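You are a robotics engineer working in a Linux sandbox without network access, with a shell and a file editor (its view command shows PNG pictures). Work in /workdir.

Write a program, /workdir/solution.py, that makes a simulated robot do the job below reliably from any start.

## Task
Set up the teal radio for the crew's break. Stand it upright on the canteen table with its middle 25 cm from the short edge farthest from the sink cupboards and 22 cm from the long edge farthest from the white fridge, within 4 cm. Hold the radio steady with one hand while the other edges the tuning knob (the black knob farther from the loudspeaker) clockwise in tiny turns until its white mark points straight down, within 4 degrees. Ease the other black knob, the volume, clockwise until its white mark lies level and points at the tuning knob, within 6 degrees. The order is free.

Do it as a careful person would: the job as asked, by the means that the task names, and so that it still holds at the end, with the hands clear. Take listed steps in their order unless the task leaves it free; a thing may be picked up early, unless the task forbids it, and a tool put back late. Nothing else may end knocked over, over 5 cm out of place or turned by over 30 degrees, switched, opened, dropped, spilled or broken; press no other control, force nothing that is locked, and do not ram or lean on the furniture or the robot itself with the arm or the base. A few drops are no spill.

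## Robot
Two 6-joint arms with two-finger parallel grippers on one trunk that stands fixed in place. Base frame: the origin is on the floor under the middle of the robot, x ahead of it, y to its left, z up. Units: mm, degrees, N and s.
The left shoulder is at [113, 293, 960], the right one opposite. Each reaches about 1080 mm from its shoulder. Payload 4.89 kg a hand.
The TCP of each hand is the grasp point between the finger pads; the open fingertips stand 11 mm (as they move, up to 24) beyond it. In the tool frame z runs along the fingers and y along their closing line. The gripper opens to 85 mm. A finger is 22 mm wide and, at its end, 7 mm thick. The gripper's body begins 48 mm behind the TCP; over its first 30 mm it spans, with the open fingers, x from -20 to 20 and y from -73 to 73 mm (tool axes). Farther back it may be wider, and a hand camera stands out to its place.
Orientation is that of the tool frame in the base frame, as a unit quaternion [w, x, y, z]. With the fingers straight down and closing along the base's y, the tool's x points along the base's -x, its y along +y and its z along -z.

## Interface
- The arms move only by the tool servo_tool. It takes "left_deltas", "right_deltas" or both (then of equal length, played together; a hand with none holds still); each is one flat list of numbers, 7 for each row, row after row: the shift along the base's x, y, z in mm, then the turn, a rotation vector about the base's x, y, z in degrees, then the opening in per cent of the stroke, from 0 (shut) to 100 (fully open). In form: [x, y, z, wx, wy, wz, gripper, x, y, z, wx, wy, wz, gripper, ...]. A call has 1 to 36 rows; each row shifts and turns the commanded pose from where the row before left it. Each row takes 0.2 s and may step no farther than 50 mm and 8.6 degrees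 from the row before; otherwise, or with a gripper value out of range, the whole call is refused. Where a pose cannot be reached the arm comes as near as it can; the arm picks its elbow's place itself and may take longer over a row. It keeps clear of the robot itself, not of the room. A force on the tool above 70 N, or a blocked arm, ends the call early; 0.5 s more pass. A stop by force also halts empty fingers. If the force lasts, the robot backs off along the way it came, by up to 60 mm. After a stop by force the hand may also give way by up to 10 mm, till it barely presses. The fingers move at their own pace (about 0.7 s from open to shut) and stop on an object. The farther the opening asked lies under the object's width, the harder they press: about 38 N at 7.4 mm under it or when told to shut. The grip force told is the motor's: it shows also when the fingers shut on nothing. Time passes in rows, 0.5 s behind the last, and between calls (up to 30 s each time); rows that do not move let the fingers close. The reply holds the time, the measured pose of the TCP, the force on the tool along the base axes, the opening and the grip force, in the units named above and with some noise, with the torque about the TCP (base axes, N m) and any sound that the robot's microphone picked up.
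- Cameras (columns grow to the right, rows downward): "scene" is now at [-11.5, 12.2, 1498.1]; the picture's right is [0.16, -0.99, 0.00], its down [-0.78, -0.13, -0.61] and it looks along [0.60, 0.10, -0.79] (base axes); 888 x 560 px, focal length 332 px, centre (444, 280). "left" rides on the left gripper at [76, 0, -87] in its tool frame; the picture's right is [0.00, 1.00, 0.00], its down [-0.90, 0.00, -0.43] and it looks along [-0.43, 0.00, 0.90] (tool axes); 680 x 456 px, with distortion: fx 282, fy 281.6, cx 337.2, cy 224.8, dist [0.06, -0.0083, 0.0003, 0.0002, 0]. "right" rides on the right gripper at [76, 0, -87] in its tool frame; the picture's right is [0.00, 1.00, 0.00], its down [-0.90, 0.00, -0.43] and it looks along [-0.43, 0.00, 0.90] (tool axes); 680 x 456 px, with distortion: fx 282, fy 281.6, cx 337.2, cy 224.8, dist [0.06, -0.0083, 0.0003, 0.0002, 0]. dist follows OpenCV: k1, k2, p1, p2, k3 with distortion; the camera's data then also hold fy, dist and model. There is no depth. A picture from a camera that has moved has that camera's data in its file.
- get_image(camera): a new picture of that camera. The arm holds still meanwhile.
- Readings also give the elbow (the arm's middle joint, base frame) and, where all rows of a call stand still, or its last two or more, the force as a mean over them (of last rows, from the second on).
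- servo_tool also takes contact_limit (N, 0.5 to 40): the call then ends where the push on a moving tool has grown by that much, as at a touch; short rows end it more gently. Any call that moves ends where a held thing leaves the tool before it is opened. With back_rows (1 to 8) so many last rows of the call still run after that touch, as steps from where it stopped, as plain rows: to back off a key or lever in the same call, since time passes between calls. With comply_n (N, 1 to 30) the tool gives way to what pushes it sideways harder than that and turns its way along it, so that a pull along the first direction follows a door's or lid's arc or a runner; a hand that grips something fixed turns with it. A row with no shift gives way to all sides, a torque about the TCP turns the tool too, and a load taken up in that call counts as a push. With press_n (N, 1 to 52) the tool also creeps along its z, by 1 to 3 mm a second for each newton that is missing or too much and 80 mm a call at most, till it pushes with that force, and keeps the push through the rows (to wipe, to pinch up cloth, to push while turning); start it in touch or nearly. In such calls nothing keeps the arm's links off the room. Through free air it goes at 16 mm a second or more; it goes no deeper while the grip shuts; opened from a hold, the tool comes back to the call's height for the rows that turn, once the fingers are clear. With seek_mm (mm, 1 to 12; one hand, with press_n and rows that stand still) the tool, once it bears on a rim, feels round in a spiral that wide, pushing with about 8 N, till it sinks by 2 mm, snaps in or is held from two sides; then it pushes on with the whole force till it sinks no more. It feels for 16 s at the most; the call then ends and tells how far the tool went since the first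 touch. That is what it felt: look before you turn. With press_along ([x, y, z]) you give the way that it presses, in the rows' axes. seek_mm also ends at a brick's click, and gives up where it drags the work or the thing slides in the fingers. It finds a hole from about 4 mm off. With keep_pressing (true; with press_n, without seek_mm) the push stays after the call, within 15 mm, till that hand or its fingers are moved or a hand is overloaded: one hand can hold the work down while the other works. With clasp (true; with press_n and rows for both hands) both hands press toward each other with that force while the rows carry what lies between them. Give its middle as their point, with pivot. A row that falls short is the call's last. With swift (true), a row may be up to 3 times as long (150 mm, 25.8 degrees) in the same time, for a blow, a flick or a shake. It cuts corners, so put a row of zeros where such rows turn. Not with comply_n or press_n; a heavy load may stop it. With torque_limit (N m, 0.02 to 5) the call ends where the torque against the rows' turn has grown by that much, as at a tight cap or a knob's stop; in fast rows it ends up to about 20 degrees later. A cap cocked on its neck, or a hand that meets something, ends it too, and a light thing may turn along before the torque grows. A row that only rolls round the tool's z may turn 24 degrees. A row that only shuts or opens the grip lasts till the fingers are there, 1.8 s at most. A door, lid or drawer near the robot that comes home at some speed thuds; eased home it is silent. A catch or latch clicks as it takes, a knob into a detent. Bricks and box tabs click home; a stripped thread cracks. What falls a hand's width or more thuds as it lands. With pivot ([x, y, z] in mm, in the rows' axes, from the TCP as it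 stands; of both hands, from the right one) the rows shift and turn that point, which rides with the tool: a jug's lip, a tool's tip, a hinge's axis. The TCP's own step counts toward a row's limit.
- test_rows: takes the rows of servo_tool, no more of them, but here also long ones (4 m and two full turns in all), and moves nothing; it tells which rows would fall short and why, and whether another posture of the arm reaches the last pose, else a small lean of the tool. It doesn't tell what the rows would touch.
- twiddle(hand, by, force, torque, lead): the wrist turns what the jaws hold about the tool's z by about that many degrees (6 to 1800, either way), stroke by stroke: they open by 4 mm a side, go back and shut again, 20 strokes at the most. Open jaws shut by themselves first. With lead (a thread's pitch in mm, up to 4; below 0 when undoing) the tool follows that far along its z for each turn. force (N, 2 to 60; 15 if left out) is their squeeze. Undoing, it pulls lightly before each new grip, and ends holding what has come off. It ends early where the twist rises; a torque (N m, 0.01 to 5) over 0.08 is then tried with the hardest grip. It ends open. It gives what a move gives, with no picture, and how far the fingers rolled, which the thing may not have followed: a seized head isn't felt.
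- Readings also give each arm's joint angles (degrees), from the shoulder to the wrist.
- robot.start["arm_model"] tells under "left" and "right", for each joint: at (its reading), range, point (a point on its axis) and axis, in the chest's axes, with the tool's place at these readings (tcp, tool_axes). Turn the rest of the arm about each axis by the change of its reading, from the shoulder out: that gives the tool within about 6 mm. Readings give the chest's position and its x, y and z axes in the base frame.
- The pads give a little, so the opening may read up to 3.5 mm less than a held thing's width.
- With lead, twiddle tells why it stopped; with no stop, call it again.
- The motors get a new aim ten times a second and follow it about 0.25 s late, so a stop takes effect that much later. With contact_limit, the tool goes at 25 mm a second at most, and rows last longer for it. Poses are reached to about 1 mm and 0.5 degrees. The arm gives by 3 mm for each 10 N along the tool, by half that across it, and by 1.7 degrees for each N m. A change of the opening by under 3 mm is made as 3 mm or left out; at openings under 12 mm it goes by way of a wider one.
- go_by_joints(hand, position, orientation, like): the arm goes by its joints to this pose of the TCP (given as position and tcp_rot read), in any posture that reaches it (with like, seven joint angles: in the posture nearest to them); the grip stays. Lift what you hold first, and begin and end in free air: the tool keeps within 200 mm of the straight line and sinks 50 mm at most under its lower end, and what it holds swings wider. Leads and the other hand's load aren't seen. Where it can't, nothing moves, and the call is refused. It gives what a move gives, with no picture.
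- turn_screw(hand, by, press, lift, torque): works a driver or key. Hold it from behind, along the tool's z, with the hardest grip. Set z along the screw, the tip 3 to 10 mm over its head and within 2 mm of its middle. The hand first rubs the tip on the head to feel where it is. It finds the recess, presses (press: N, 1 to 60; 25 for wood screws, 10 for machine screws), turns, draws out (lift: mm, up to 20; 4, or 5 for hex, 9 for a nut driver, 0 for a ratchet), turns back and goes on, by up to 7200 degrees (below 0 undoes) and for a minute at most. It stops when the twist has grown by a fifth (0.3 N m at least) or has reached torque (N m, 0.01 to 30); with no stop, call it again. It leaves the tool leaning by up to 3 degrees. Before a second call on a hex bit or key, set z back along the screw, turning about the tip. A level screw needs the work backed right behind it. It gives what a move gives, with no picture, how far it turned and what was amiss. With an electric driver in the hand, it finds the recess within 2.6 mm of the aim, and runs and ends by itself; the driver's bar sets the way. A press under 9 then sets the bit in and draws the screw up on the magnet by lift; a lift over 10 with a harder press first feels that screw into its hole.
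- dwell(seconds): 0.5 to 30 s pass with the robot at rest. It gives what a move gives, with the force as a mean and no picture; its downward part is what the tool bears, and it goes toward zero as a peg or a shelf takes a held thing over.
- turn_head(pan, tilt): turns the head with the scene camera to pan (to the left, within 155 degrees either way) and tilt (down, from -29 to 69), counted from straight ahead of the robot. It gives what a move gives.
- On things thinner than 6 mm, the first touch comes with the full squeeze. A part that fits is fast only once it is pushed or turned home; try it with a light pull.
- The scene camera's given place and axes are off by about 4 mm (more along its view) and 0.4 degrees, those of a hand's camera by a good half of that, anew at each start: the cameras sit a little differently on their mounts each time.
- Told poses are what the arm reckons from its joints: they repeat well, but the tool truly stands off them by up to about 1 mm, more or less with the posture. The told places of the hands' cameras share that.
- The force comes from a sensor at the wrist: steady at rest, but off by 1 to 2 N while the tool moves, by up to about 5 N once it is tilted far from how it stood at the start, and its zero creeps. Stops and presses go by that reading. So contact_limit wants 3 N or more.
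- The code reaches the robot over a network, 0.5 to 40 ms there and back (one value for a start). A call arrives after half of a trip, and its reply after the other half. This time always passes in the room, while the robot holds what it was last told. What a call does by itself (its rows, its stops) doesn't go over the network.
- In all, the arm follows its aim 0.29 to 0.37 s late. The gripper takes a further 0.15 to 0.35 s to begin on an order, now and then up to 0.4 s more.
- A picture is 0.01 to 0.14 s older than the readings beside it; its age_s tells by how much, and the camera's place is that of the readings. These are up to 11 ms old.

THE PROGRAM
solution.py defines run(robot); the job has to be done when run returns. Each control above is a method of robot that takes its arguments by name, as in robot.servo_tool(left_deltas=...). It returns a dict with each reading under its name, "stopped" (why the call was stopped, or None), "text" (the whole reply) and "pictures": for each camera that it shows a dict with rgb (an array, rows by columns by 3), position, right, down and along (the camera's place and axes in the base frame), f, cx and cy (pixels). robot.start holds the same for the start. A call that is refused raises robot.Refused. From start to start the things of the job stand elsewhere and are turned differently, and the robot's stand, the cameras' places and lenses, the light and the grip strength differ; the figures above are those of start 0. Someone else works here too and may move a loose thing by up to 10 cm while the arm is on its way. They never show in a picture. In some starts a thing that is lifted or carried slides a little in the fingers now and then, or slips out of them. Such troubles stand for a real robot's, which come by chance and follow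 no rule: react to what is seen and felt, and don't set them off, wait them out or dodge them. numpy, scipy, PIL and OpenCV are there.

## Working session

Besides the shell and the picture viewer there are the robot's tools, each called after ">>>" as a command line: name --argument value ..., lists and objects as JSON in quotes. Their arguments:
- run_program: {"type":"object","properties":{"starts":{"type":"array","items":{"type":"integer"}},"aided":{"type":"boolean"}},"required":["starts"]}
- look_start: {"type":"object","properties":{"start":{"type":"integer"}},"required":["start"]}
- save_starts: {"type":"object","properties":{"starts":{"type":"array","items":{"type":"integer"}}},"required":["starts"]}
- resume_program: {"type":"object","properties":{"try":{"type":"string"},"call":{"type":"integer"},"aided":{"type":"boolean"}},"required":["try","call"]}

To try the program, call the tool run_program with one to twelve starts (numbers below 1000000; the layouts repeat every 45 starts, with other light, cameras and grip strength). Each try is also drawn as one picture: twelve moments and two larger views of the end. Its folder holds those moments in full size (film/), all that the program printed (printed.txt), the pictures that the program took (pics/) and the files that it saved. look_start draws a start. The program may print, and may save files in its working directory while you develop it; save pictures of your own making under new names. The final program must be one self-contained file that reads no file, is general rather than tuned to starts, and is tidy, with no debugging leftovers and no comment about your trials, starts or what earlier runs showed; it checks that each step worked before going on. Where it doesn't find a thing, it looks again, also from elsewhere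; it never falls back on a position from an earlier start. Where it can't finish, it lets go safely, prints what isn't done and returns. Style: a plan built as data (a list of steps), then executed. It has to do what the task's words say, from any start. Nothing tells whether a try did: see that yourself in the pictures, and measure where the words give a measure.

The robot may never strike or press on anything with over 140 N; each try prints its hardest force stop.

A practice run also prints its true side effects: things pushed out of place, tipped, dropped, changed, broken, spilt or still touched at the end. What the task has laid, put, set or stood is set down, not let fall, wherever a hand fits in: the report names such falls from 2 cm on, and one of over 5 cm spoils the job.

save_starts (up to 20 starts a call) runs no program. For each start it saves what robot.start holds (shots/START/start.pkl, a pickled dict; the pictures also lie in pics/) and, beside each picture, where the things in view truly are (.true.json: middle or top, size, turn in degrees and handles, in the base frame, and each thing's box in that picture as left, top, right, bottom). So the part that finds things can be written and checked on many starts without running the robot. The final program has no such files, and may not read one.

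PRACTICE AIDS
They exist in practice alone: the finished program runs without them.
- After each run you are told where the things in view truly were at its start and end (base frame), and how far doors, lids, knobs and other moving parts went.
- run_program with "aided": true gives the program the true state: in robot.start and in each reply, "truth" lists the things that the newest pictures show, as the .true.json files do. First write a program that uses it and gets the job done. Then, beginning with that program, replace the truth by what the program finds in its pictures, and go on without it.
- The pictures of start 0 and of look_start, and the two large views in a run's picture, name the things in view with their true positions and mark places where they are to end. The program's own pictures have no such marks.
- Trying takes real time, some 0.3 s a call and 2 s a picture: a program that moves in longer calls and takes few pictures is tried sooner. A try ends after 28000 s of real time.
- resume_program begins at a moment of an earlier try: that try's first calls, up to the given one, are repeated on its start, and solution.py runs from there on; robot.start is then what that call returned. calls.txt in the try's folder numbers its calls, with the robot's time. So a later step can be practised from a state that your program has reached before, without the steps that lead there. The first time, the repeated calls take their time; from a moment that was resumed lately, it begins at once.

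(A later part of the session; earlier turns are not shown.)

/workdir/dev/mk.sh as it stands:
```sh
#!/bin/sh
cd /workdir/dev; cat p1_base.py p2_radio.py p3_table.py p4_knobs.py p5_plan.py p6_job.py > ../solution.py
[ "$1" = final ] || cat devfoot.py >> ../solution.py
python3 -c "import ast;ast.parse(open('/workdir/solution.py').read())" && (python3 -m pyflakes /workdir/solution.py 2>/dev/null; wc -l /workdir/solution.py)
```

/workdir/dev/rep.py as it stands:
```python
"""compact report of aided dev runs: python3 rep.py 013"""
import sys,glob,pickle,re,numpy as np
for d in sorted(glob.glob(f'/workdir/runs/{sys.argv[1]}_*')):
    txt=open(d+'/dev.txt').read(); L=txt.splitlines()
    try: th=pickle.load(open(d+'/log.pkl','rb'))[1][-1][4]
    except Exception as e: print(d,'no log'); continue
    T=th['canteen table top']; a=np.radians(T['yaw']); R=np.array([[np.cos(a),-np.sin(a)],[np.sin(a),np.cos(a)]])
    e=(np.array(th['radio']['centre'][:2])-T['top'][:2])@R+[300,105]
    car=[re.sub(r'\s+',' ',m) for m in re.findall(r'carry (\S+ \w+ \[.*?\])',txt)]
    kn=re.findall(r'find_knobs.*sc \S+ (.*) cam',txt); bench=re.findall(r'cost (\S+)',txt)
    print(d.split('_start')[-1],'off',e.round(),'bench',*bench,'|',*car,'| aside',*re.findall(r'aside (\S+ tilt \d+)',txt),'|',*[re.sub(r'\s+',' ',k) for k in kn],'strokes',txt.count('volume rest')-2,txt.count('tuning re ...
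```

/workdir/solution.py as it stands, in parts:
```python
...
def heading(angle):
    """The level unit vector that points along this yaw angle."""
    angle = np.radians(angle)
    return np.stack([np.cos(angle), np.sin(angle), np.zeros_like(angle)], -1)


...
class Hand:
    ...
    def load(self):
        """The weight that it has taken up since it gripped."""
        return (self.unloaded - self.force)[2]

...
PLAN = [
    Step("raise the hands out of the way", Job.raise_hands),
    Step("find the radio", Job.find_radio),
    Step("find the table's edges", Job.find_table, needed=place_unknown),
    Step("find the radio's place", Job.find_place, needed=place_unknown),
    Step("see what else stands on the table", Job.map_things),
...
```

View /workdir/runs/014_start201/film.png

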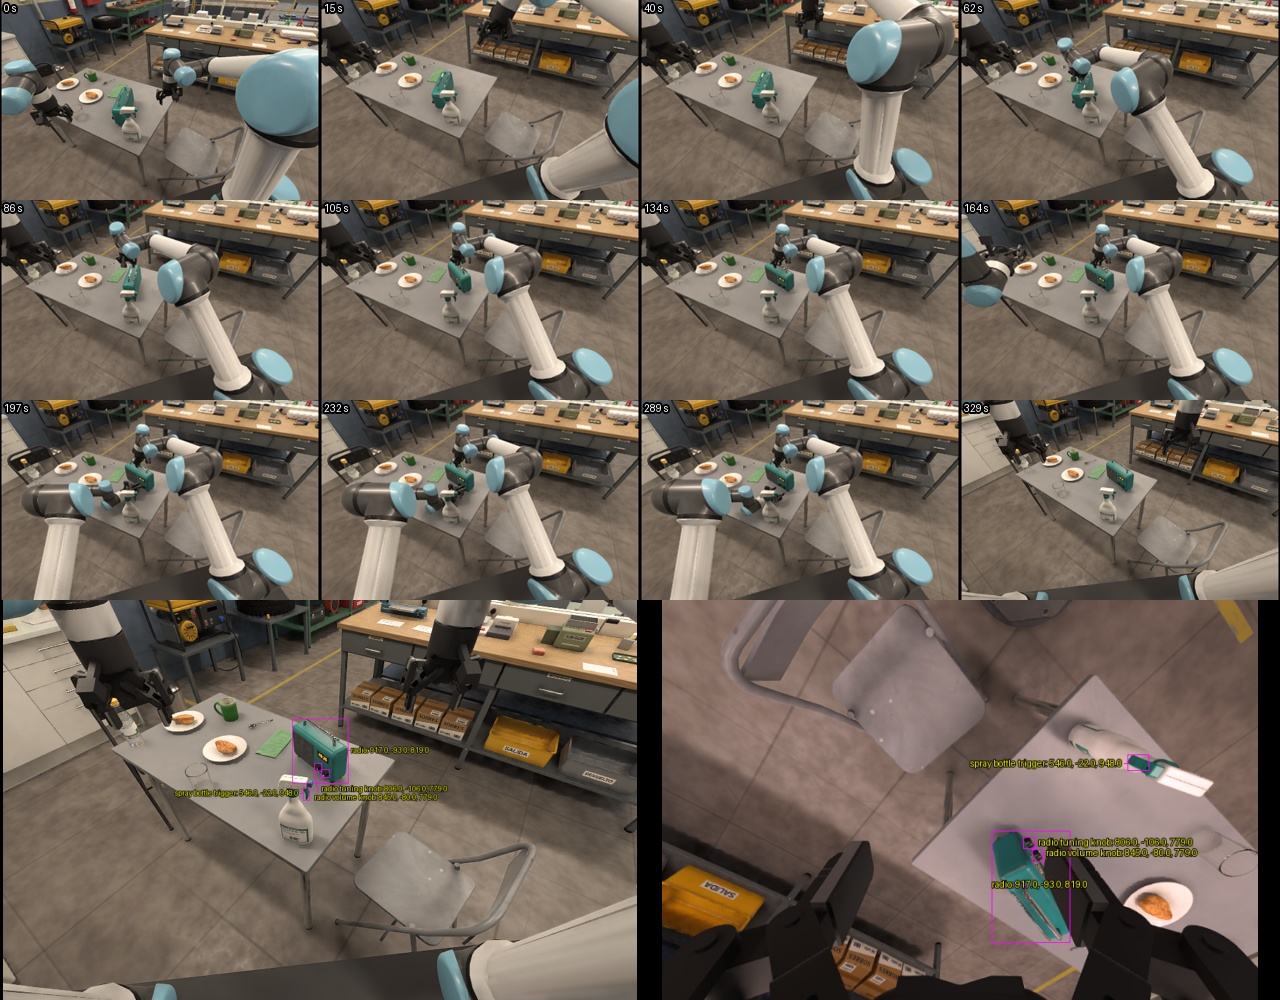

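```bash
cd /workdir/runs; for s in 186 201; do awk '/carry/{p=1} /look/{p=0} p' 014_start$s/dev.txt | cut -c1-170; done
```

```text
  carry 0.49 right [180.   0.   0.] [ 821. -562.    6.] [ 785. -470.    6.] [ 566. -403.    6.] [ 566. -403. -163.] radio err [-1.2 -0.5 -1.7] yaw -0.3 sc 1.003
  aside 1.9 tilt 0 [[822.0, -561.0, 911.0]] [727.0, 919.0]
   33 servo  r [820.8, -562.1, 927.8] F[0.1, 0.1, -10.9] T[0.01, 0.05, 0.0] w11.5 g23.7 t67.8 []
   34 servo 5 r [806.9, -525.3, 928.8] F[-0.1, 0.0, -10.9] T[0.03, 0.03, 0.01] w11.5 g23.7 t70.6 []
   35 servo 5 r [792.0, -488.2, 928.9] F[0.7, 0.1, -10.8] T[0.03, 0.17, 0.0] w11.5 g24.2 t73.3 []
   36 servo 5 r [765.9, -464.2, 929.4] F[0.0, 0.8, -10.9] T[-0.05, 0.05, -0.01] w11.5 g23.8 t76.0 []
   37 servo 5 r [727.7, -452.7, 927.9] F[0.1, 0.4, -10.7] T[-0.02, 0.06, 0.0] w11.5 g23.3 t78.7 []
   38 servo 5 r [689.4, -440.9, 929.0] F[0.3, 0.2, -10.5] T[0.01, 0.1, -0.02] w11.5 g24.3 t81.4 []
   39 servo 5 r [651.4, -430.0, 928.6] F[0.8, 0.5, -10.7] T[-0.05, 0.16, -0.01] w11.5 g23.6 t84.2 []
   40 servo 5 r [613.3, -417.2, 929.2] F[0.3, 0.0, -10.5] T[0.05, 0.09, 0.0] w11.5 g23.7 t86.9 []
   41 servo 5 r [585.3, -410.0, 930.1] F[-0.2, 1.0, 0.2] T[-0.03, 0.01, -0.01] w13.0 g0.2 STOP t89.0 []
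  aside 1.9 tilt 0 [[586.0, -409.0, 911.0]] [727.0, 919.0]
   43 servo  r [585.4, -410.0, 928.4] F[-0.6, 0.4, 0.1] T[-0.06, -0.08, 0.01] w43.9 g0.2 t90.7 []
   44 servo  r [584.4, -409.8, 1100.1] F[0.1, 0.3, -0.3] T[-0.05, 0.0, -0.02] w43.9 g0.1 t94.2 []
  carry 0.27 right [180.   0.   0.] [ 585. -409.    6.] [ 566. -403.    6.] [ 566. -403. -163.] [ 566. -403. -163.] radio err [-0.7 -0.3 -1.7] yaw -0.0 sc 1.003
  aside 0.0 tilt 0 [[586.0, -408.0, 911.0]] [727.0, 919.0]
   54 servo  r [585.4, -408.2, 929.3] F[0.1, 0.6, -10.6] T[-0.06, 0.07, -0.02] w11.5 g23.7 t111.5 []
   55 servo 5 r [566.0, -403.7, 930.2] F[0.1, 0.2, -10.6] T[0.02, 0.07, 0.0] w11.5 g23.6 t114.2 []
   56 servo 5 r [565.3, -403.4, 929.2] F[0.0, 0.6, -10.6] T[0.0, 0.01, -0.02] w11.5 g24.0 t117.2 []
   57 servo 5 r [566.0, -403.3, 929.4] F[0.1, 0.4, -10.4] T[0.02, 0.03, -0.02] w11.5 g24.7 t119.9 []
   58 servo 5 r [565.9, -403.1, 930.4] F[0.0, 0.8, -10.6] T[-0.04, -0.01, 0.0] w11.5 g24.1 t122.6 []
   59 servo 5 r [565.6, -403.5, 929.3] F[-0.2, 0.1, -10.7] T[0.02, -0.05, -0.01] w11.5 g23.9 t125.3 []
   60 servo 5 r [565.6, -404.0, 930.3] F[-0.3, 0.0, -10.8] T[0.04, -0.09, -0.01] w11.5 g24.1 t128.0 []
   61 servo 5 r [565.9, -402.9, 929.0] F[-0.4, 0.0, -10.7] T[0.02, -0.09, 0.0] w11.5 g23.5 t130.7 []
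   62 servo 5 r [565.4, -403.4, 930.4] F[-0.2, 0.1, -10.8] T[-0.02, -0.08, -0.01] w11.5 g24.0 t133.2 []
   63 servo 8.25 r [565.8, -403.3, 915.9] F[1.0, 0.3, -9.4] T[-0.11, -0.09, 0.0] w11.5 g23.8 STOP t136.1 []
  aside 3.7 tilt 1 [[565.0, -403.0, 911.0]] [727.0, 919.0]
   65 servo  r [565.8, -403.3, 915.9] F[-0.1, 0.2, 0.3] T[-0.04, -0.01, 0.0] w44.3 g0.0 t137.7 []
   66 servo  r [566.0, -402.2, 1086.4] F[-0.1, 0.5, -0.2] T[-0.06, -0.01, -0.01] w44.3 g0.0 t141.2 []
  carry 0.40 right [  0. -18.   0.] [795.  39. 161.] [916. -92. 161.] [916. -92. 214.] [916. -92. 214.] radio err [ 1.4 -1.3  0.8] yaw -0.3 sc 1.000
  aside -13.1 tilt 0 [[793.0, 40.0, 907.0]] [723.0, 915.0]
   33 servo  r [794.4, 39.2, 926.5] F[0.2, 0.3, -11.8] T[-0.07, -0.07, 0.01] w11.6 g24.7 t64.1 []
   34 servo 5 r [822.0, 11.2, 926.4] F[-0.3, 0.6, -11.4] T[-0.12, -0.11, 0.01] w11.6 g24.6 t66.8 []
   35 servo 5 r [849.1, -18.5, 926.2] F[-0.9, 0.3, -11.4] T[-0.09, -0.22, 0.04] w11.6 g24.4 t69.5 []
   36 servo 5 r [861.6, -33.2, 928.0] F[-0.2, -1.6, 0.3] T[-0.04, 0.0, 0.03] w13.2 g1.4 STOP t71.2 []
  aside -11.2 tilt 0 [[861.0, -34.0, 907.0]] [723.0, 915.0]
   38 servo  r [861.4, -32.7, 926.6] F[-0.2, -0.1, -0.3] T[0.04, -0.06, 0.06] w44.3 g0.1 t72.8 []
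   39 servo  r [811.1, -14.6, 1089.8] F[0.0, 0.2, -0.8] T[0.0, -0.04, 0.02] w44.3 g0.1 t76.3 []
  carry 0.33 right [  0. -18.   0.] [861. -34. 161.] [916. -92. 161.] [916. -92. 214.] [916. -92. 214.] radio err [-0.1 -0.1  0.8] yaw -0.3 sc 1.000
  aside -13.1 tilt 0 [[861.0, -34.0, 907.0]] [723.0, 915.0]
   49 servo  r [862.3, -34.4, 926.3] F[0.0, 0.6, -11.3] T[-0.1, -0.06, -0.01] w11.6 g24.3 t93.7 []
   50 servo 5 r [885.0, -59.8, 927.4] F[-0.3, 0.5, -11.5] T[-0.1, -0.09, 0.03] w11.6 g25.8 t96.2 []
   51 servo 5 r [909.1, -84.0, 927.2] F[-0.7, 0.4, -11.2] T[-0.08, -0.16, 0.02] w11.6 g25.0 t98.7 []
   52 servo 5 r [916.6, -92.0, 927.2] F[0.3, -0.2, -11.1] T[0.03, -0.03, 0.02] w11.6 g24.9 t101.2 []
   53 servo 5 r [916.3, -91.5, 926.7] F[-0.5, -0.2, -10.9] T[0.02, -0.12, 0.01] w11.6 g24.8 t103.7 []
   54 servo 5 r [917.0, -91.5, 929.3] F[-0.6, -1.7, 1.5] T[-0.02, -0.12, 0.01] w13.2 g0.8 STOP t104.6 []
  aside -13.1 tilt 0 [[918.0, -93.0, 907.0]] [723.0, 915.0]
   56 servo  r [915.7, -91.4, 927.4] F[-0.1, -0.3, -0.1] T[0.06, -0.02, 0.03] w44.3 g0.0 t106.2 []
   57 servo  r [865.5, -106.5, 1090.7] F[0.0, 0.5, -0.7] T[-0.05, -0.03, -0.03] w44.3 g0.0 t109.7 []
  carry 0.23 right [  0. -18.   0.] [ 918.  -92. -163.] [ 916.  -92. -163.] [ 916.  -92. -146.] [ 916.  -92. -146.] radio err [-0.4  0.7  0.8] yaw 0.4 sc 1.000
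  aside -11.2 tilt 0 [[918.0, -93.0, 907.0]] [723.0, 915.0]
   67 servo  r [917.5, -91.7, 926.7] F[0.3, -0.3, -11.6] T[0.04, -0.05, 0.01] w11.6 g25.0 t127.0 []
   68 servo 5 r [916.2, -91.8, 928.2] F[0.2, 0.4, -11.2] T[-0.03, -0.04, -0.02] w11.6 g25.4 t129.7 []
   69 servo 8.85 r [916.3, -92.1, 914.1] F[-1.8, -0.6, -7.7] T[-0.01, -0.05, 0.03] w11.6 g24.5 STOP t132.6 []
  aside -13.1 tilt 0 [[917.0, -93.0, 907.0]] [723.0, 915.0]
   71 servo  r [916.3, -92.0, 914.2] F[0.0, -0.2, 0.0] T[0.01, 0.01, 0.0] w44.3 g0.1 t134.2 []
   72 servo  r [872.7, -121.8, 1075.9] F[0.5, -0.2, 0.3] T[0.02, 0.1, 0.0] w44.3 g0.0 t137.7 []
```

```bash
cd /workdir/dev; python3 - <<'E'
import json
for i in [1,2,7,8,9,10,11,12,16,18,20,22,24,25,26,27,29,31,32,36,39,40,43]:
    th={}
    for c in ('scene','left','right'):
        for t in json.load(open(f'/workdir/shots/{i}/pics/000_{c}.true.json'))['things']: th.setdefault(t['name'],t)
    r=th.get('radio'); print(i, r and (r['centre'][:2], r['yaw'], int(r['centre'][0])%4), th['canteen table top']['top'][:2], th['canteen table top']['yaw'])
E
cat > devtrick.py <<'E'
_run2 = run
def run(robot):
    mode = int([t for t in robot.start['truth'] if t['name'] == 'radio'][0]['centre'][0]) % 4
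    rng = np.random.default_rng(); done = []
    print('mode', mode)
    def shift(job):
        if not done:
            done.append(1); d = rng.uniform(60, 100) * heading(rng.uniform(0, 360)); a = rng.uniform(-20, 20); print('shift', d @ job.radio.axes, round(a))
            job.radio = replace(job.radio, x=job.radio.x + d[0], y=job.radio.y + d[1], yaw=job.radio.yaw + a)
    def after(name):
        f = getattr(Job, name)
        def g(job): f(job); shift(job)
        g.__name__ = name; setattr(Job, name, g); PLAN[:] = [replace(s, action=g) if s.action is f else s for s in PLAN]
    if mode == 0: after('find_radio')
    if mode == 1: after('map_things')
    if mode == 2: after('measure_radio')
    if mode == 3:
        pb = plan_bench
        globals()['plan_bench'] = lambda hands, radio, goal, things: pb(hands, radio, goal + 5000, things)
    _run2(robot)
E
./mk.sh; cat devtrick.py >> ../solution.py
```

```text
1 ([676.0, 154.0], -3.0, 0) [909.0, -146.0] -51.0
2 ([722.0, 233.0], 20.0, 2) [938.0, 72.0] -39.0
7 ([584.0, 215.0], 154.0, 0) [918.0, -15.0] -41.0
8 ([810.0, 309.0], 41.0, 2) [948.0, 3.0] -40.0
9 ([650.0, 298.0], 174.0, 2) [926.0, 4.0] -40.0
10 ([751.0, 56.0], -92.0, 3) [891.0, -146.0] -50.0
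11 ([732.0, 250.0], -52.0, 0) [996.0, 54.0] -38.0
12 ([748.0, 321.0], -5.0, 0) [973.0, 65.0] -39.0
16 ([848.0, 225.0], -57.0, 0) [981.0, -64.0] -46.0
18 ([720.0, 223.0], -95.0, 0) [966.0, -41.0] -43.0
20 ([754.0, 231.0], 7.0, 2) [948.0, -8.0] -44.0
22 ([695.0, 189.0], -177.0, 3) [968.0, -82.0] -46.0
24 ([705.0, 146.0], -42.0, 1) [910.0, -137.0] -49.0
25 ([671.0, 261.0], 111.0, 3) [948.0, 9.0] -42.0
26 ([814.0, 193.0], -34.0, 2) [932.0, -75.0] -44.0
27 ([628.0, 324.0], 164.0, 0) [934.0, 73.0] -38.0
29 ([659.0, 333.0], -166.0, 3) [954.0, 58.0] -38.0
31 ([788.0, 232.0], -53.0, 0) [993.0, 31.0] -40.0
32 ([625.0, 220.0], -87.0, 1) [906.0, -60.0] -45.0
36 ([704.0, 124.0], 133.0, 0) [936.0, -79.0] -45.0
39 ([695.0, 78.0], 128.0, 3) [892.0, -137.0] -48.0
40 ([748.0, 162.0], 144.0, 0) [909.0, -131.0] -48.0
43 ([687.0, 118.0], 11.0, 3) [922.0, -137.0] -50.0
1553 /workdir/solution.py
```

>>> run_program --starts '[226,232,249,257,227,233,235,247]' --aided true

```text
start 226: the program ran to its end; ended at 273 s after 173 calls; force stops 0; side effects: none; picture: runs/015_start226/film.png
truly, at the start (base frame, mm): radio middle [676.0, 154.0, 835.0], turned -3.0 degrees; canteen table top top [909.0, -146.0, 739.0], turned -51.0 degrees; radio tuning knob middle [772.0, 98.0, 795.0], turned to 140.0 degrees (shut 0.0, open 270.0); radio volume knob middle [726.0, 100.0, 795.0], turned to 40.0 degrees (shut 0.0, open 270.0); spray bottle trigger middle [780.0, 371.0, 964.0], turned to -0.0 degrees (shut 0.0, open 20.0); spray bottle middle [811.0, 352.0, 874.0], turned -31.0 degrees; dish cloth middle [779.0, -184.0, 740.0], its own corners [[677.0, -230.0, 739.0], [678.0, -231.0, 741.0], [807.0, -79.0, 740.0], [805.0, -78.0, 739.0]], 52% lying open;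 teaspoon middle [824.0, -368.0, 746.0], turned 19.0 degrees; bread roll middle [1001.0, -194.0, 764.0]; side plate middle [1007.0, -196.0, 749.0], turned -51.0 degrees
truly, at the end (base frame, mm): radio middle [642.0, 22.0, 835.0], turned -73.0 degrees; canteen table top top [909.0, -146.0, 739.0], turned -51.0 degrees; radio tuning knob middle [622.0, -88.0, 795.0], turned to 180.1 degrees (shut 0.0, open 270.0); radio volume knob middle [608.0, -43.0, 795.0], turned to 90.0 degrees (shut 0.0, open 270.0); spray bottle trigger middle [780.0, 371.0, 964.0], turned to -0.0 degrees (shut 0.0, open 20.0)
truly, parts that move: radio tuning knob turns from 0 (shut) to 270 (open) degrees: 140 at the start, 140 to 180.3 on the way, 180.1 at the end; radio volume knob turns from 0 (shut) to 270 (open) degrees: 40 at the start, 40 to 93 on the way, 90 at the end; spray bottle trigger turns from 0 (shut) to 20 (open) degrees: -0 at the start, -0 to -0 on the way, -0 at the end
mode 0
shift [62.1 22.3  0. ] -7
Done: the radio stands at its place with both knobs set.

start 232: the program ran to its end; ended at 278 s after 170 calls; force stops 0; side effects: none; picture: runs/015_start232/film.png
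truly, at the start (base frame, mm): radio middle [584.0, 215.0, 828.0], turned 154.0 degrees; canteen table top top [918.0, -15.0, 732.0], turned -41.0 degrees; radio tuning knob middle [517.0, 304.0, 788.0], turned to 140.0 degrees (shut 0.0, open 270.0); radio volume knob middle [559.0, 284.0, 788.0], turned to 40.0 degrees (shut 0.0, open 270.0); spray bottle trigger middle [700.0, 471.0, 957.0], turned to -0.0 degrees (shut 0.0, open 20.0); spray bottle middle [734.0, 458.0, 867.0], turned -21.0 degrees; dish cloth middle [796.0, -76.0, 733.0], its own corners [[704.0, -139.0, 733.0], [705.0, -139.0, 734.0], [805.0, 33.0, 734.0], [804.0, 34.0, 733.0]], 52% lying open
truly, at the end (base frame, mm): radio middle [623.0, 105.0, 828.0], turned -67.0 degrees; canteen table top top [918.0, -15.0, 732.0], turned -41.0 degrees; radio tuning knob middle [614.0, -6.0, 788.0], turned to 180.1 degrees (shut 0.0, open 270.0); radio volume knob middle [596.0, 37.0, 788.0], turned to 90.0 degrees (shut 0.0, open 270.0); spray bottle trigger middle [700.0, 471.0, 957.0], turned to -0.0 degrees (shut 0.0, open 20.0)
truly, parts that move: radio tuning knob turns from 0 (shut) to 270 (open) degrees: 140 at the start, 140 to 180.3 on the way, 180.1 at the end; radio volume knob turns from 0 (shut) to 270 (open) degrees: 40 at the start, 40 to 90.4 on the way, 90 at the end; spray bottle trigger turns from 0 (shut) to 20 (open) degrees: -0 at the start, -0 to -0 on the way, -0 at the end
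mode 0
shift [ 36.4 -71.    0. ] 13
Done: the radio stands at its place with both knobs set.

start 249: the program ran to its end; ended at 274 s after 167 calls; force stops 0; side effects: none; picture: runs/015_start249/film.png
truly, at the start (base frame, mm): radio middle [705.0, 146.0, 826.0], turned -42.0 degrees; canteen table top top [910.0, -136.0, 730.0], turned -49.0 degrees; radio tuning knob middle [744.0, 42.0, 786.0], turned to 140.0 degrees (shut 0.0, open 270.0); radio volume knob middle [709.0, 73.0, 786.0], turned to 40.0 degrees (shut 0.0, open 270.0); spray bottle trigger middle [756.0, 374.0, 955.0], turned to -0.0 degrees (shut 0.0, open 20.0); spray bottle middle [788.0, 356.0, 865.0], turned -29.0 degrees; dish cloth middle [782.0, -181.0, 731.0], its own corners [[682.0, -232.0, 731.0], [683.0, -232.0, 732.0], [805.0, -75.0, 732.0], [803.0, -73.0, 731.0]], 52% lying open
truly, at the end (base frame, mm): radio middle [636.0, 17.0, 826.0], turned -73.0 degrees; canteen table top top [910.0, -136.0, 730.0], turned -49.0 degrees; radio tuning knob middle [615.0, -93.0, 786.0], turned to 180.1 degrees (shut 0.0, open 270.0); radio volume knob middle [602.0, -48.0, 786.0], turned to 90.0 degrees (shut 0.0, open 270.0); spray bottle trigger middle [756.0, 374.0, 955.0], turned to -0.0 degrees (shut 0.0, open 20.0)
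truly, parts that move: radio tuning knob turns from 0 (shut) to 270 (open) degrees: 140 at the start, 140 to 180.3 on the way, 180.1 at the end; radio volume knob turns from 0 (shut) to 270 (open) degrees: 40 at the start, 40 to 90.3 on the way, 90 at the end; spray bottle trigger turns from 0 (shut) to 20 (open) degrees: -0 at the start, -0 to -0 on the way, -0 at the end
mode 1
shift [-37.8  47.8   0. ] -17
Done: the radio stands at its place with both knobs set.

start 257: the program ran to its end; ended at 280 s after 166 calls; force stops 0; side effects: none; picture: runs/015_start257/film.png
truly, at the start (base frame, mm): radio middle [625.0, 220.0, 817.0], turned -87.0 degrees; canteen table top top [906.0, -60.0, 721.0], turned -45.0 degrees; radio tuning knob middle [578.0, 119.0, 776.0], turned to 140.0 degrees (shut 0.0, open 270.0); radio volume knob middle [576.0, 166.0, 776.0], turned to 40.0 degrees (shut 0.0, open 270.0); spray bottle trigger middle [717.0, 438.0, 946.0], turned to -0.0 degrees (shut 0.0, open 20.0); spray bottle middle [750.0, 423.0, 856.0], turned -25.0 degrees; dish cloth middle [781.0, -114.0, 722.0], its own corners [[686.0, -172.0, 721.0], [687.0, -172.0, 723.0], [797.0, -6.0, 722.0], [795.0, -5.0, 721.0]], 52% lying open; teaspoon middle [848.0, -291.0, 728.0], turned 25.0 degrees
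truly, at the end (base frame, mm): radio middle [622.0, 76.0, 817.0], turned -69.0 degrees; canteen table top top [906.0, -60.0, 721.0], turned -45.0 degrees; radio tuning knob middle [609.0, -35.0, 776.0], turned to 180.1 degrees (shut 0.0, open 270.0); radio volume knob middle [592.0, 9.0, 776.0], turned to 90.0 degrees (shut 0.0, open 270.0); spray bottle trigger middle [717.0, 438.0, 946.0], turned to -0.0 degrees (shut 0.0, open 20.0)
truly, parts that move: radio tuning knob turns from 0 (shut) to 270 (open) degrees: 140 at the start, 140 to 180.4 on the way, 180.1 at the end; radio volume knob turns from 0 (shut) to 270 (open) degrees: 40 at the start, 40 to 92.8 on the way, 90 at the end; spray bottle trigger turns from 0 (shut) to 20 (open) degrees: -0 at the start, -0 to -0 on the way, -0 at the end
mode 1
shift [-90.9  33.    0. ] 4
Done: the radio stands at its place with both knobs set.

start 227: the program ran to its end; ended at 296 s after 182 calls; force stops 0; side effects: none; picture: runs/015_start227/film.png
truly, at the start (base frame, mm): radio middle [722.0, 233.0, 825.0], turned 20.0 degrees; canteen table top top [938.0, 72.0, 729.0], turned -39.0 degrees; radio tuning knob middle [833.0, 219.0, 785.0], turned to 140.0 degrees (shut 0.0, open 270.0); radio volume knob middle [789.0, 203.0, 785.0], turned to 40.0 degrees (shut 0.0, open 270.0); spray bottle trigger middle [703.0, 550.0, 954.0], turned to -0.0 degrees (shut 0.0, open 20.0); spray bottle middle [737.0, 538.0, 864.0], turned -19.0 degrees; dish cloth middle [819.0, 7.0, 730.0], its own corners [[729.0, -60.0, 730.0], [730.0, -60.0, 731.0], [824.0, 116.0, 731.0], [822.0, 117.0, 730.0]], 52% lying open
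truly, at the end (base frame, mm): radio middle [642.0, 179.0, 825.0], turned -60.0 degrees; canteen table top top [938.0, 72.0, 729.0], turned -39.0 degrees; radio tuning knob middle [647.0, 68.0, 785.0], turned to 180.1 degrees (shut 0.0, open 270.0); radio volume knob middle [624.0, 109.0, 785.0], turned to 90.0 degrees (shut 0.0, open 270.0); spray bottle trigger middle [703.0, 550.0, 954.0], turned to -0.0 degrees (shut 0.0, open 20.0)
truly, parts that move: radio tuning knob turns from 0 (shut) to 270 (open) degrees: 140 at the start, 139.9 to 180.4 on the way, 180.1 at the end; radio volume knob turns from 0 (shut) to 270 (open) degrees: 40 at the start, 40 to 90.3 on the way, 90 at the end; spray bottle trigger turns from 0 (shut) to 20 (open) degrees: -0 at the start, -0 to -0 on the way, -0 at the end
mode 2
shift [ 28.2 -87.3   0. ] 19
Couldn't stand the radio where both hands reach it: the radio isn't under the hand
Done: the radio stands at its place with both knobs set.

start 233: the program ran to its end; ended at 312 s after 181 calls; force stops 0; side effects: none; picture: runs/015_start233/film.png
truly, at the start (base frame, mm): radio middle [810.0, 309.0, 822.0], turned 41.0 degrees; canteen table top top [948.0, 3.0, 726.0], turned -40.0 degrees; spray bottle trigger middle [721.0, 485.0, 951.0], turned to -0.0 degrees (shut 0.0, open 20.0); spray bottle middle [756.0, 473.0, 861.0], turned -20.0 degrees; dish cloth middle [828.0, -60.0, 727.0], its own corners [[737.0, -125.0, 727.0], [738.0, -125.0, 728.0], [835.0, 49.0, 728.0], [833.0, 50.0, 727.0]], 52% lying open
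truly, at the end (base frame, mm): radio middle [652.0, 117.0, 822.0], turned -63.0 degrees; canteen table top top [948.0, 3.0, 726.0], turned -40.0 degrees; radio tuning knob middle [651.0, 6.0, 782.0], turned to 180.1 degrees (shut 0.0, open 270.0); radio volume knob middle [630.0, 48.0, 782.0], turned to 90.0 degrees (shut 0.0, open 270.0); spray bottle trigger middle [721.0, 485.0, 951.0], turned to -0.0 degrees (shut 0.0, open 20.0)
truly, parts that move: spray bottle trigger turns from 0 (shut) to 20 (open) degrees: -0 at the start, -0 to -0 on the way, -0 at the end; radio tuning knob turns from 0 (shut) to 270 (open) degrees: 140 at the start, 140 to 180.4 on the way, 180.1 at the end; radio volume knob turns from 0 (shut) to 270 (open) degrees: 40 at the start, 40 to 90.3 on the way, 90 at the end
mode 2
shift [ 83.  -55.4   0. ] 18
Couldn't stand the radio where both hands reach it: the radio isn't under the hand
Done: the radio stands at its place with both knobs set.

start 235: the program ran to its end; ended at 320 s after 189 calls; force stops 0; side effects: none; picture: runs/015_start235/film.png
truly, at the start (base frame, mm): radio middle [751.0, 56.0, 831.0], turned -92.0 degrees; canteen table top top [891.0, -146.0, 735.0], turned -50.0 degrees; radio tuning knob middle [697.0, -41.0, 791.0], turned to 140.0 degrees (shut 0.0, open 270.0); radio volume knob middle [698.0, 5.0, 791.0], turned to 40.0 degrees (shut 0.0, open 270.0); spray bottle trigger middle [748.0, 368.0, 960.0], turned to -0.0 degrees (shut 0.0, open 20.0); spray bottle middle [780.0, 349.0, 870.0], turned -30.0 degrees; dish cloth middle [762.0, -188.0, 736.0], its own corners [[661.0, -237.0, 736.0], [663.0, -237.0, 737.0], [787.0, -82.0, 737.0], [786.0, -80.0, 736.0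]], 52% lying open; teaspoon middle [812.0, -370.0, 742.0], turned 20.0 degrees
truly, at the end (base frame, mm): radio middle [620.0, 12.0, 831.0], turned -135.0 degrees; canteen table top top [891.0, -146.0, 735.0], turned -50.0 degrees; radio tuning knob middle [514.0, -22.0, 791.0], turned to 180.0 degrees (shut 0.0, open 270.0); radio volume knob middle [547.0, 11.0, 791.0], turned to 90.0 degrees (shut 0.0, open 270.0); spray bottle trigger middle [748.0, 368.0, 960.0], turned to -0.0 degrees (shut 0.0, open 20.0)
truly, parts that move: radio tuning knob turns from 0 (shut) to 270 (open) degrees: 140 at the start, 140 to 180.3 on the way, 180 at the end; radio volume knob turns from 0 (shut) to 270 (open) degrees: 40 at the start, 40 to 90.3 on the way, 90 at the end; spray bottle trigger turns from 0 (shut) to 20 (open) degrees: -0 at the start, -0 to -0 on the way, -0 at the end
mode 3
Done: the radio stands at its place with both knobs set.

start 247: the program ran to its end; ended at 338 s after 195 calls; force stops 0; side effects: none; picture: runs/015_start247/film.png
truly, at the start (base frame, mm): radio middle [695.0, 189.0, 826.0], turned -177.0 degrees; canteen table top top [968.0, -82.0, 730.0], turned -46.0 degrees; radio tuning knob middle [594.0, 236.0, 786.0], turned to 140.0 degrees (shut 0.0, open 270.0); radio volume knob middle [641.0, 238.0, 786.0], turned to 40.0 degrees (shut 0.0, open 270.0); spray bottle trigger middle [795.0, 422.0, 955.0], turned to -0.0 degrees (shut 0.0, open 20.0); spray bottle middle [828.0, 406.0, 865.0], turned -26.0 degrees; dish cloth middle [842.0, -131.0, 731.0], its own corners [[744.0, -186.0, 731.0], [746.0, -186.0, 732.0], [861.0, -24.0, 732.0], [859.0, -23.0, 731.0]], 52% lying open; teaspoon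 middle [903.0, -310.0, 737.0], turned 24.0 degrees
truly, at the end (base frame, mm): radio middle [688.0, 63.0, 826.0], turned -60.0 degrees; canteen table top top [968.0, -82.0, 730.0], turned -46.0 degrees; radio tuning knob middle [693.0, -48.0, 786.0], turned to 180.1 degrees (shut 0.0, open 270.0); radio volume knob middle [669.0, -8.0, 786.0], turned to 90.0 degrees (shut 0.0, open 270.0); spray bottle trigger middle [795.0, 422.0, 955.0], turned to -0.0 degrees (shut 0.0, open 20.0)
truly, parts that move: radio tuning knob turns from 0 (shut) to 270 (open) degrees: 140 at the start, 140 to 180.4 on the way, 180.1 at the end; radio volume knob turns from 0 (shut) to 270 (open) degrees: 40 at the start, 40 to 90.3 on the way, 90 at the end; spray bottle trigger turns from 0 (shut) to 20 (open) degrees: -0 at the start, -0 to -0 on the way, -0 at the end
mode 3
Done: the radio stands at its place with both knobs set.
```

```bash
cd /workdir/dev; python3 rep.py 015; for s in 226 257; do grep 'volume rest' ../runs/015_start$s/dev.txt | awk '{printf "%s(%s ",$3,$5}'; echo; done; grep -B9 -A8 -m1 click ../runs/015_start226/dev.txt | cut -c1-220 | sed 's/ l \[.* r / r /'; grep -h 'tuning rest' ../runs/01[45]*/dev.txt | tr -d '[],' | awk '{e=180-$4-$3; s+=e*e; m+=e; n++; if(e*e>mx)mx=e*e} END{print n, m/n, sqrt(s/n), sqrt(mx)}'
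```

```text
226 off [1. 3.] bench 0.24 | 0.20 left [180. 0. 0.] | aside 0.0 tilt 0 0.0 tilt 0 | [-0.7 0.7 -0.3] [-0.5 0.4 -0.2] strokes 7 10 [173 416s 290M
227 off [3. 2.] bench 0.21 0.21 | 0.18 left [180. 0. 0.] | aside 0.0 tilt 0 0.0 tilt 0 | [-0.1 -0.1 -0.6] [ 0.6 -0.1 -1. ] strokes 6 10 [182 462s 310M
232 off [-1.  2.] bench 0.39 | 0.29 left [0. 0. 0.] | aside 0.0 tilt 0 0.0 tilt 0 | [-0.2 0.3 -0. ] [ 0.6 0.3 -0.4] strokes 6 10 [170 439s 287M
233 off [-0.  2.] bench 0.40 0.39 | 0.36 left [180. 0. 0.] | aside -1.9 tilt 0 -1.9 tilt 0 | [ 0.8 1.2 -0.5] [ 0.3 2.5 -0.8] strokes 6 9 [181 492s 309M
235 off [ 5. -1.] bench 0.34 | 0.32 left [0. 0. 0.] 0.09 left [0. 0. 0.] | aside -1.9 tilt 0 -1.9 tilt 0 0.0 tilt 0 0.0 tilt 0 | [-0.2 1.3 0.2] [-0.5 2.1 0.1] strokes 6 10 [189 519s 312M
247 off [1. 4.] bench 0.25 | 0.23 left [0. 0. 0.] 0.07 left [180. 0. 0.] 0.10 left [180. 0. 0.] | aside -13.0 tilt 0 1.9 tilt 1 0.0 tilt 0 0.0 tilt 0 -1.9 tilt 0 1.9 tilt 1 | [0.2 0. 0.6] [ 0.6 -0.3 0.6] strokes 6 9 [195 530s 320M
249 off [ 5. -1.] bench 0.20 | 0.16 left [180. 0. 0.] | aside 0.0 tilt 1 1.9 tilt 1 | [0.4 0.3 0. ] [ 0.7 0.8 -0.1] strokes 6 10 [167 425s 288M
257 off [3. 0.] bench 0.40 | 0.16 left [180. 0. 0.] | aside 0.0 tilt 0 0.0 tilt 0 | [-0.4 0.3 0.1] [-0.1 0.4 0.1] strokes 7 9 [166 434s 289M
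51.1(40.0] 40.2(48.9] 32.8(58.0] 23.4(66.8] 15.3(75.8] 3.1(90.3] 1.8(89.9] 0.2(90.0] 0.2(90.0] 
51.1(40.0] 42.3(48.7] 33.0(57.5] 23.8(66.1] 15.4(74.8] 2.9(90.3] 1.3(90.0] 0.6(90.0] -0.1(90.0] 
   84 servo  r [588.6, -48.7, 794.9] F[0.3, 3.8, 1.3] T[0.02, 0.13, -0.54] w34.4 g0.1 t157.5 []
  volume rest 23.4 [140.0, 66.8]
   86 servo  r [588.5, -48.8, 795.0] F[0.3, 4.8, 1.3] T[0.02, 0.14, -0.8] w27.1 g20.6 t159.1 []
   87 servo  r [588.4, -48.8, 794.9] F[0.3, 4.5, 1.9] T[-0.04, 0.21, -0.85] w27.1 g20.5 t161.3 []
   88 servo  r [588.4, -48.9, 794.9] F[0.4, 3.8, 1.7] T[0.0, 0.19, -0.52] w33.6 g0.0 t162.6 []
   89 servo  r [588.2, -49.1, 796.2] F[0.5, 3.9, 1.0] T[0.04, 0.1, -0.53] w33.6 g0.2 t164.0 []
  volume rest 15.3 [140.0, 75.8]
   91 servo  r [588.1, -49.2, 796.2] F[-0.2, 4.7, 1.1] T[0.02, 0.16, -0.77] w26.8 g20.1 t165.4 []
   92 servo  r [588.1, -49.4, 796.1] F[0.6, 3.1, 1.8] T[0.04, 0.17, -0.53] w26.8 g20.9 t167.7 []
   93 servo  r [588.1, -49.4, 796.2] F[0.1, 3.8, 1.5] T[0.01, 0.17, -0.53] w33.6 g0.0 t168.9 ['click']
   94 servo  r [587.7, -48.8, 796.0] F[0.3, 3.9, 1.5] T[0.02, 0.17, -0.55] w33.6 g0.1 t170.3 []
  volume rest 3.1 [140.0, 90.3]
   96 servo  r [587.7, -49.1, 795.9] F[0.3, 3.6, 1.4] T[0.03, 0.16, -0.26] w27.1 g20.6 t171.8 []
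   97 servo  r [587.7, -49.1, 796.0] F[-0.4, 4.6, 1.1] T[-0.05, 0.1, -0.87] w27.1 g20.8 t173.0 []
   98 servo  r [588.5, -48.7, 796.0] F[0.5, 3.7, 0.8] T[0.05, 0.09, -0.51] w33.6 g0.1 t174.2 []
   99 servo  r [587.4, -48.8, 794.8] F[0.0, 3.6, 1.1] T[0.04, 0.11, -0.51] w33.6 g0.1 t175.5 []
  volume rest 1.8 [140.0, 89.9]
   101 servo  r [559.3, -58.1, 796.0] F[0.5, 4.0, 1.0] T[0.05, 0.1, -0.54] w33.6 g0.0 t177.7 []
185 -0.02 0.785167 2.2
```

```bash
cd /workdir/dev; ./mk.sh final; awk 'length>120{print FILENAME": "FNR": "$0}' p[1-6]*.py; python3 - <<'E'
import ast,re,collections
src=open('/workdir/solution.py').read(); t=ast.parse(src)
cnt=collections.Counter(re.findall(r'[A-Za-z_]\w*',src))
for n in ast.walk(t):
    if isinstance(n,(ast.FunctionDef,ast.ClassDef)) and cnt[n.name]<2: print('unused def',n.name)
    if isinstance(n,ast.Name) and isinstance(n.ctx,ast.Store) and cnt[n.id]<2: print('unused',n.id,n.lineno)
    if isinstance(n,ast.FunctionDef):
        loads={m.id for m in ast.walk(n) if isinstance(m,ast.Name) and isinstance(m.ctx,ast.Load)}
        for v in {m.id for m in ast.walk(n) if isinstance(m,ast.Name) and isinstance(m.ctx,ast.Store)}|{a.arg for a in n.args.args}:
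            if v not in loads and v not in('_','self'): print('unused local',n.name,v)
E
grep -n -i -E "trial|start [0-9]|truth|debug|open\(|earlier" ../solution.py
```

```text
1491 /workdir/solution.py
p1_base.py: 369:         return np.clip((depth - 0.08) / 0.3, 0, 1) * np.clip((hue - 0.45) / 0.25, 0, 1) * np.clip((1.85 - hue) / 0.3, 0, 1)
p2_radio.py: 80:         return cv2.dilate(self._mask(view, [middle + CORNERS * half for middle, half in self.TRIM]), np.ones((3, 3), np.uint8))
p2_radio.py: 113:     pose, _ = best(np.vstack([grid(x + wide, y + wide, np.arange(0.0, 180.0, 12.0)).reshape(-1, 3) for x, y, _ in seeds]))
p3_table.py: 32:         return self.inside(view.position + rays * (self.z - view.position[2]) / np.minimum(rays[..., 2:], -1e-3)) > -margin
p3_table.py: 56:             score = np.roll(ends, rows, 0) + np.roll(ends, -rows, 0) + np.roll(sides, columns, 1) + np.roll(sides, -columns, 1)
p3_table.py: 168:         cells = grid(*(np.arange(-side, side, self.CELL) for side in reach), np.arange(0.0, self.TALLEST + 100, self.CELL))
p3_table.py: 187:         feet = ndimage.binary_dilation(feet, iterations=6, mask=(bare_votes == 0) & on_top)     # and what is hidden of them
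p4_knobs.py: 14:     dark = cv2.morphologyEx(dark.astype(np.uint8), cv2.MORPH_OPEN, cv2.getStructuringElement(cv2.MORPH_ELLIPSE, (15, 15)))
p5_plan.py: 101:         able = np.isfinite(hand.build.solve(*handle_poses(radio, tracks[:, ::4], GRASPS[:, None, None]))).all((2, 3)).any(0)
p5_plan.py: 118:     return radio.point(Radio.KNOBS + offsets), knob_hand_frame(radio) @ turn(UP, STROKE_ROLL * np.array([0, 0, 0, 0, -1, 1]))
p6_job.py: 83:         views = [view for view, then in self.sights if self.stands_like(then, 15.0, 6.0) and view.shows(then.point(Radio.MIDDLE))]
p6_job.py: 136:         return np.linalg.norm((self.radio.foot - pose.foot)[:2]) < shift and abs(wrap(self.radio.yaw - pose.yaw)) < angle
p6_job.py: 150:             gap = min(gap, (self.things.distance(centres) - radii).min() + 25, (self.radio.distance(centres) - radii).min())
p6_job.py: 157:         ways = [[posture], [np.append(posture[0], hand.joints[1:]), posture], [np.append(hand.joints[0], posture[1:]), posture]]
p6_job.py: 253:             hand.feel_along(*straight(hand.pose, (lowest, rotation), step=2.0), contact_limit=max(0.75 * hand.load, 4.0))
p6_job.py: 349:         aim = 180.0 if setting.toward == "down" else 90.0 * np.sign((self.knobs[setting.toward] - knob) @ self.radio.axes[:, 0])
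unused local teal_patches count
unused def run
unused local carry rotation
87:        trials = best + grid(*[np.linspace(-reach, reach, 17) for reach in span]).reshape(-1, len(best))
88:        best = trials[np.argmax(score(trials))]
592:        def misfits(trial):
593:            radio = Radio(*trial[:5])
596:                                   in zip(views, trial[5:].reshape(-1, 2), edges)])
598:        def cost(trial):
599:            return np.concatenate([reach / 4 * tamed(4 * misfits(trial) / reach), 3 * (trial - prior) / slack])
738:            trial = Table(*values, guess.z)
739:            return (signs * trial.local(points)[np.arange(len(points)), axes] - trial.half[axes]) / blur
883:    def score(trials):
884:        """How much lighter than its surround a bar is. A trial is its angle and the shift of the knob's middle."""
885:        angle, up, right = trials.T[..., None, None]
891:    trials = grid(np.arange(0.0, 360.0, 10.0), shifts, shifts).reshape(-1, 3)
892:    best = search(score, trials[score(trials).argmax()], [10.0, 1.6, 1.6], [3.0, 0.5, 0.5], [1.5, 0.25, 0.25])
```

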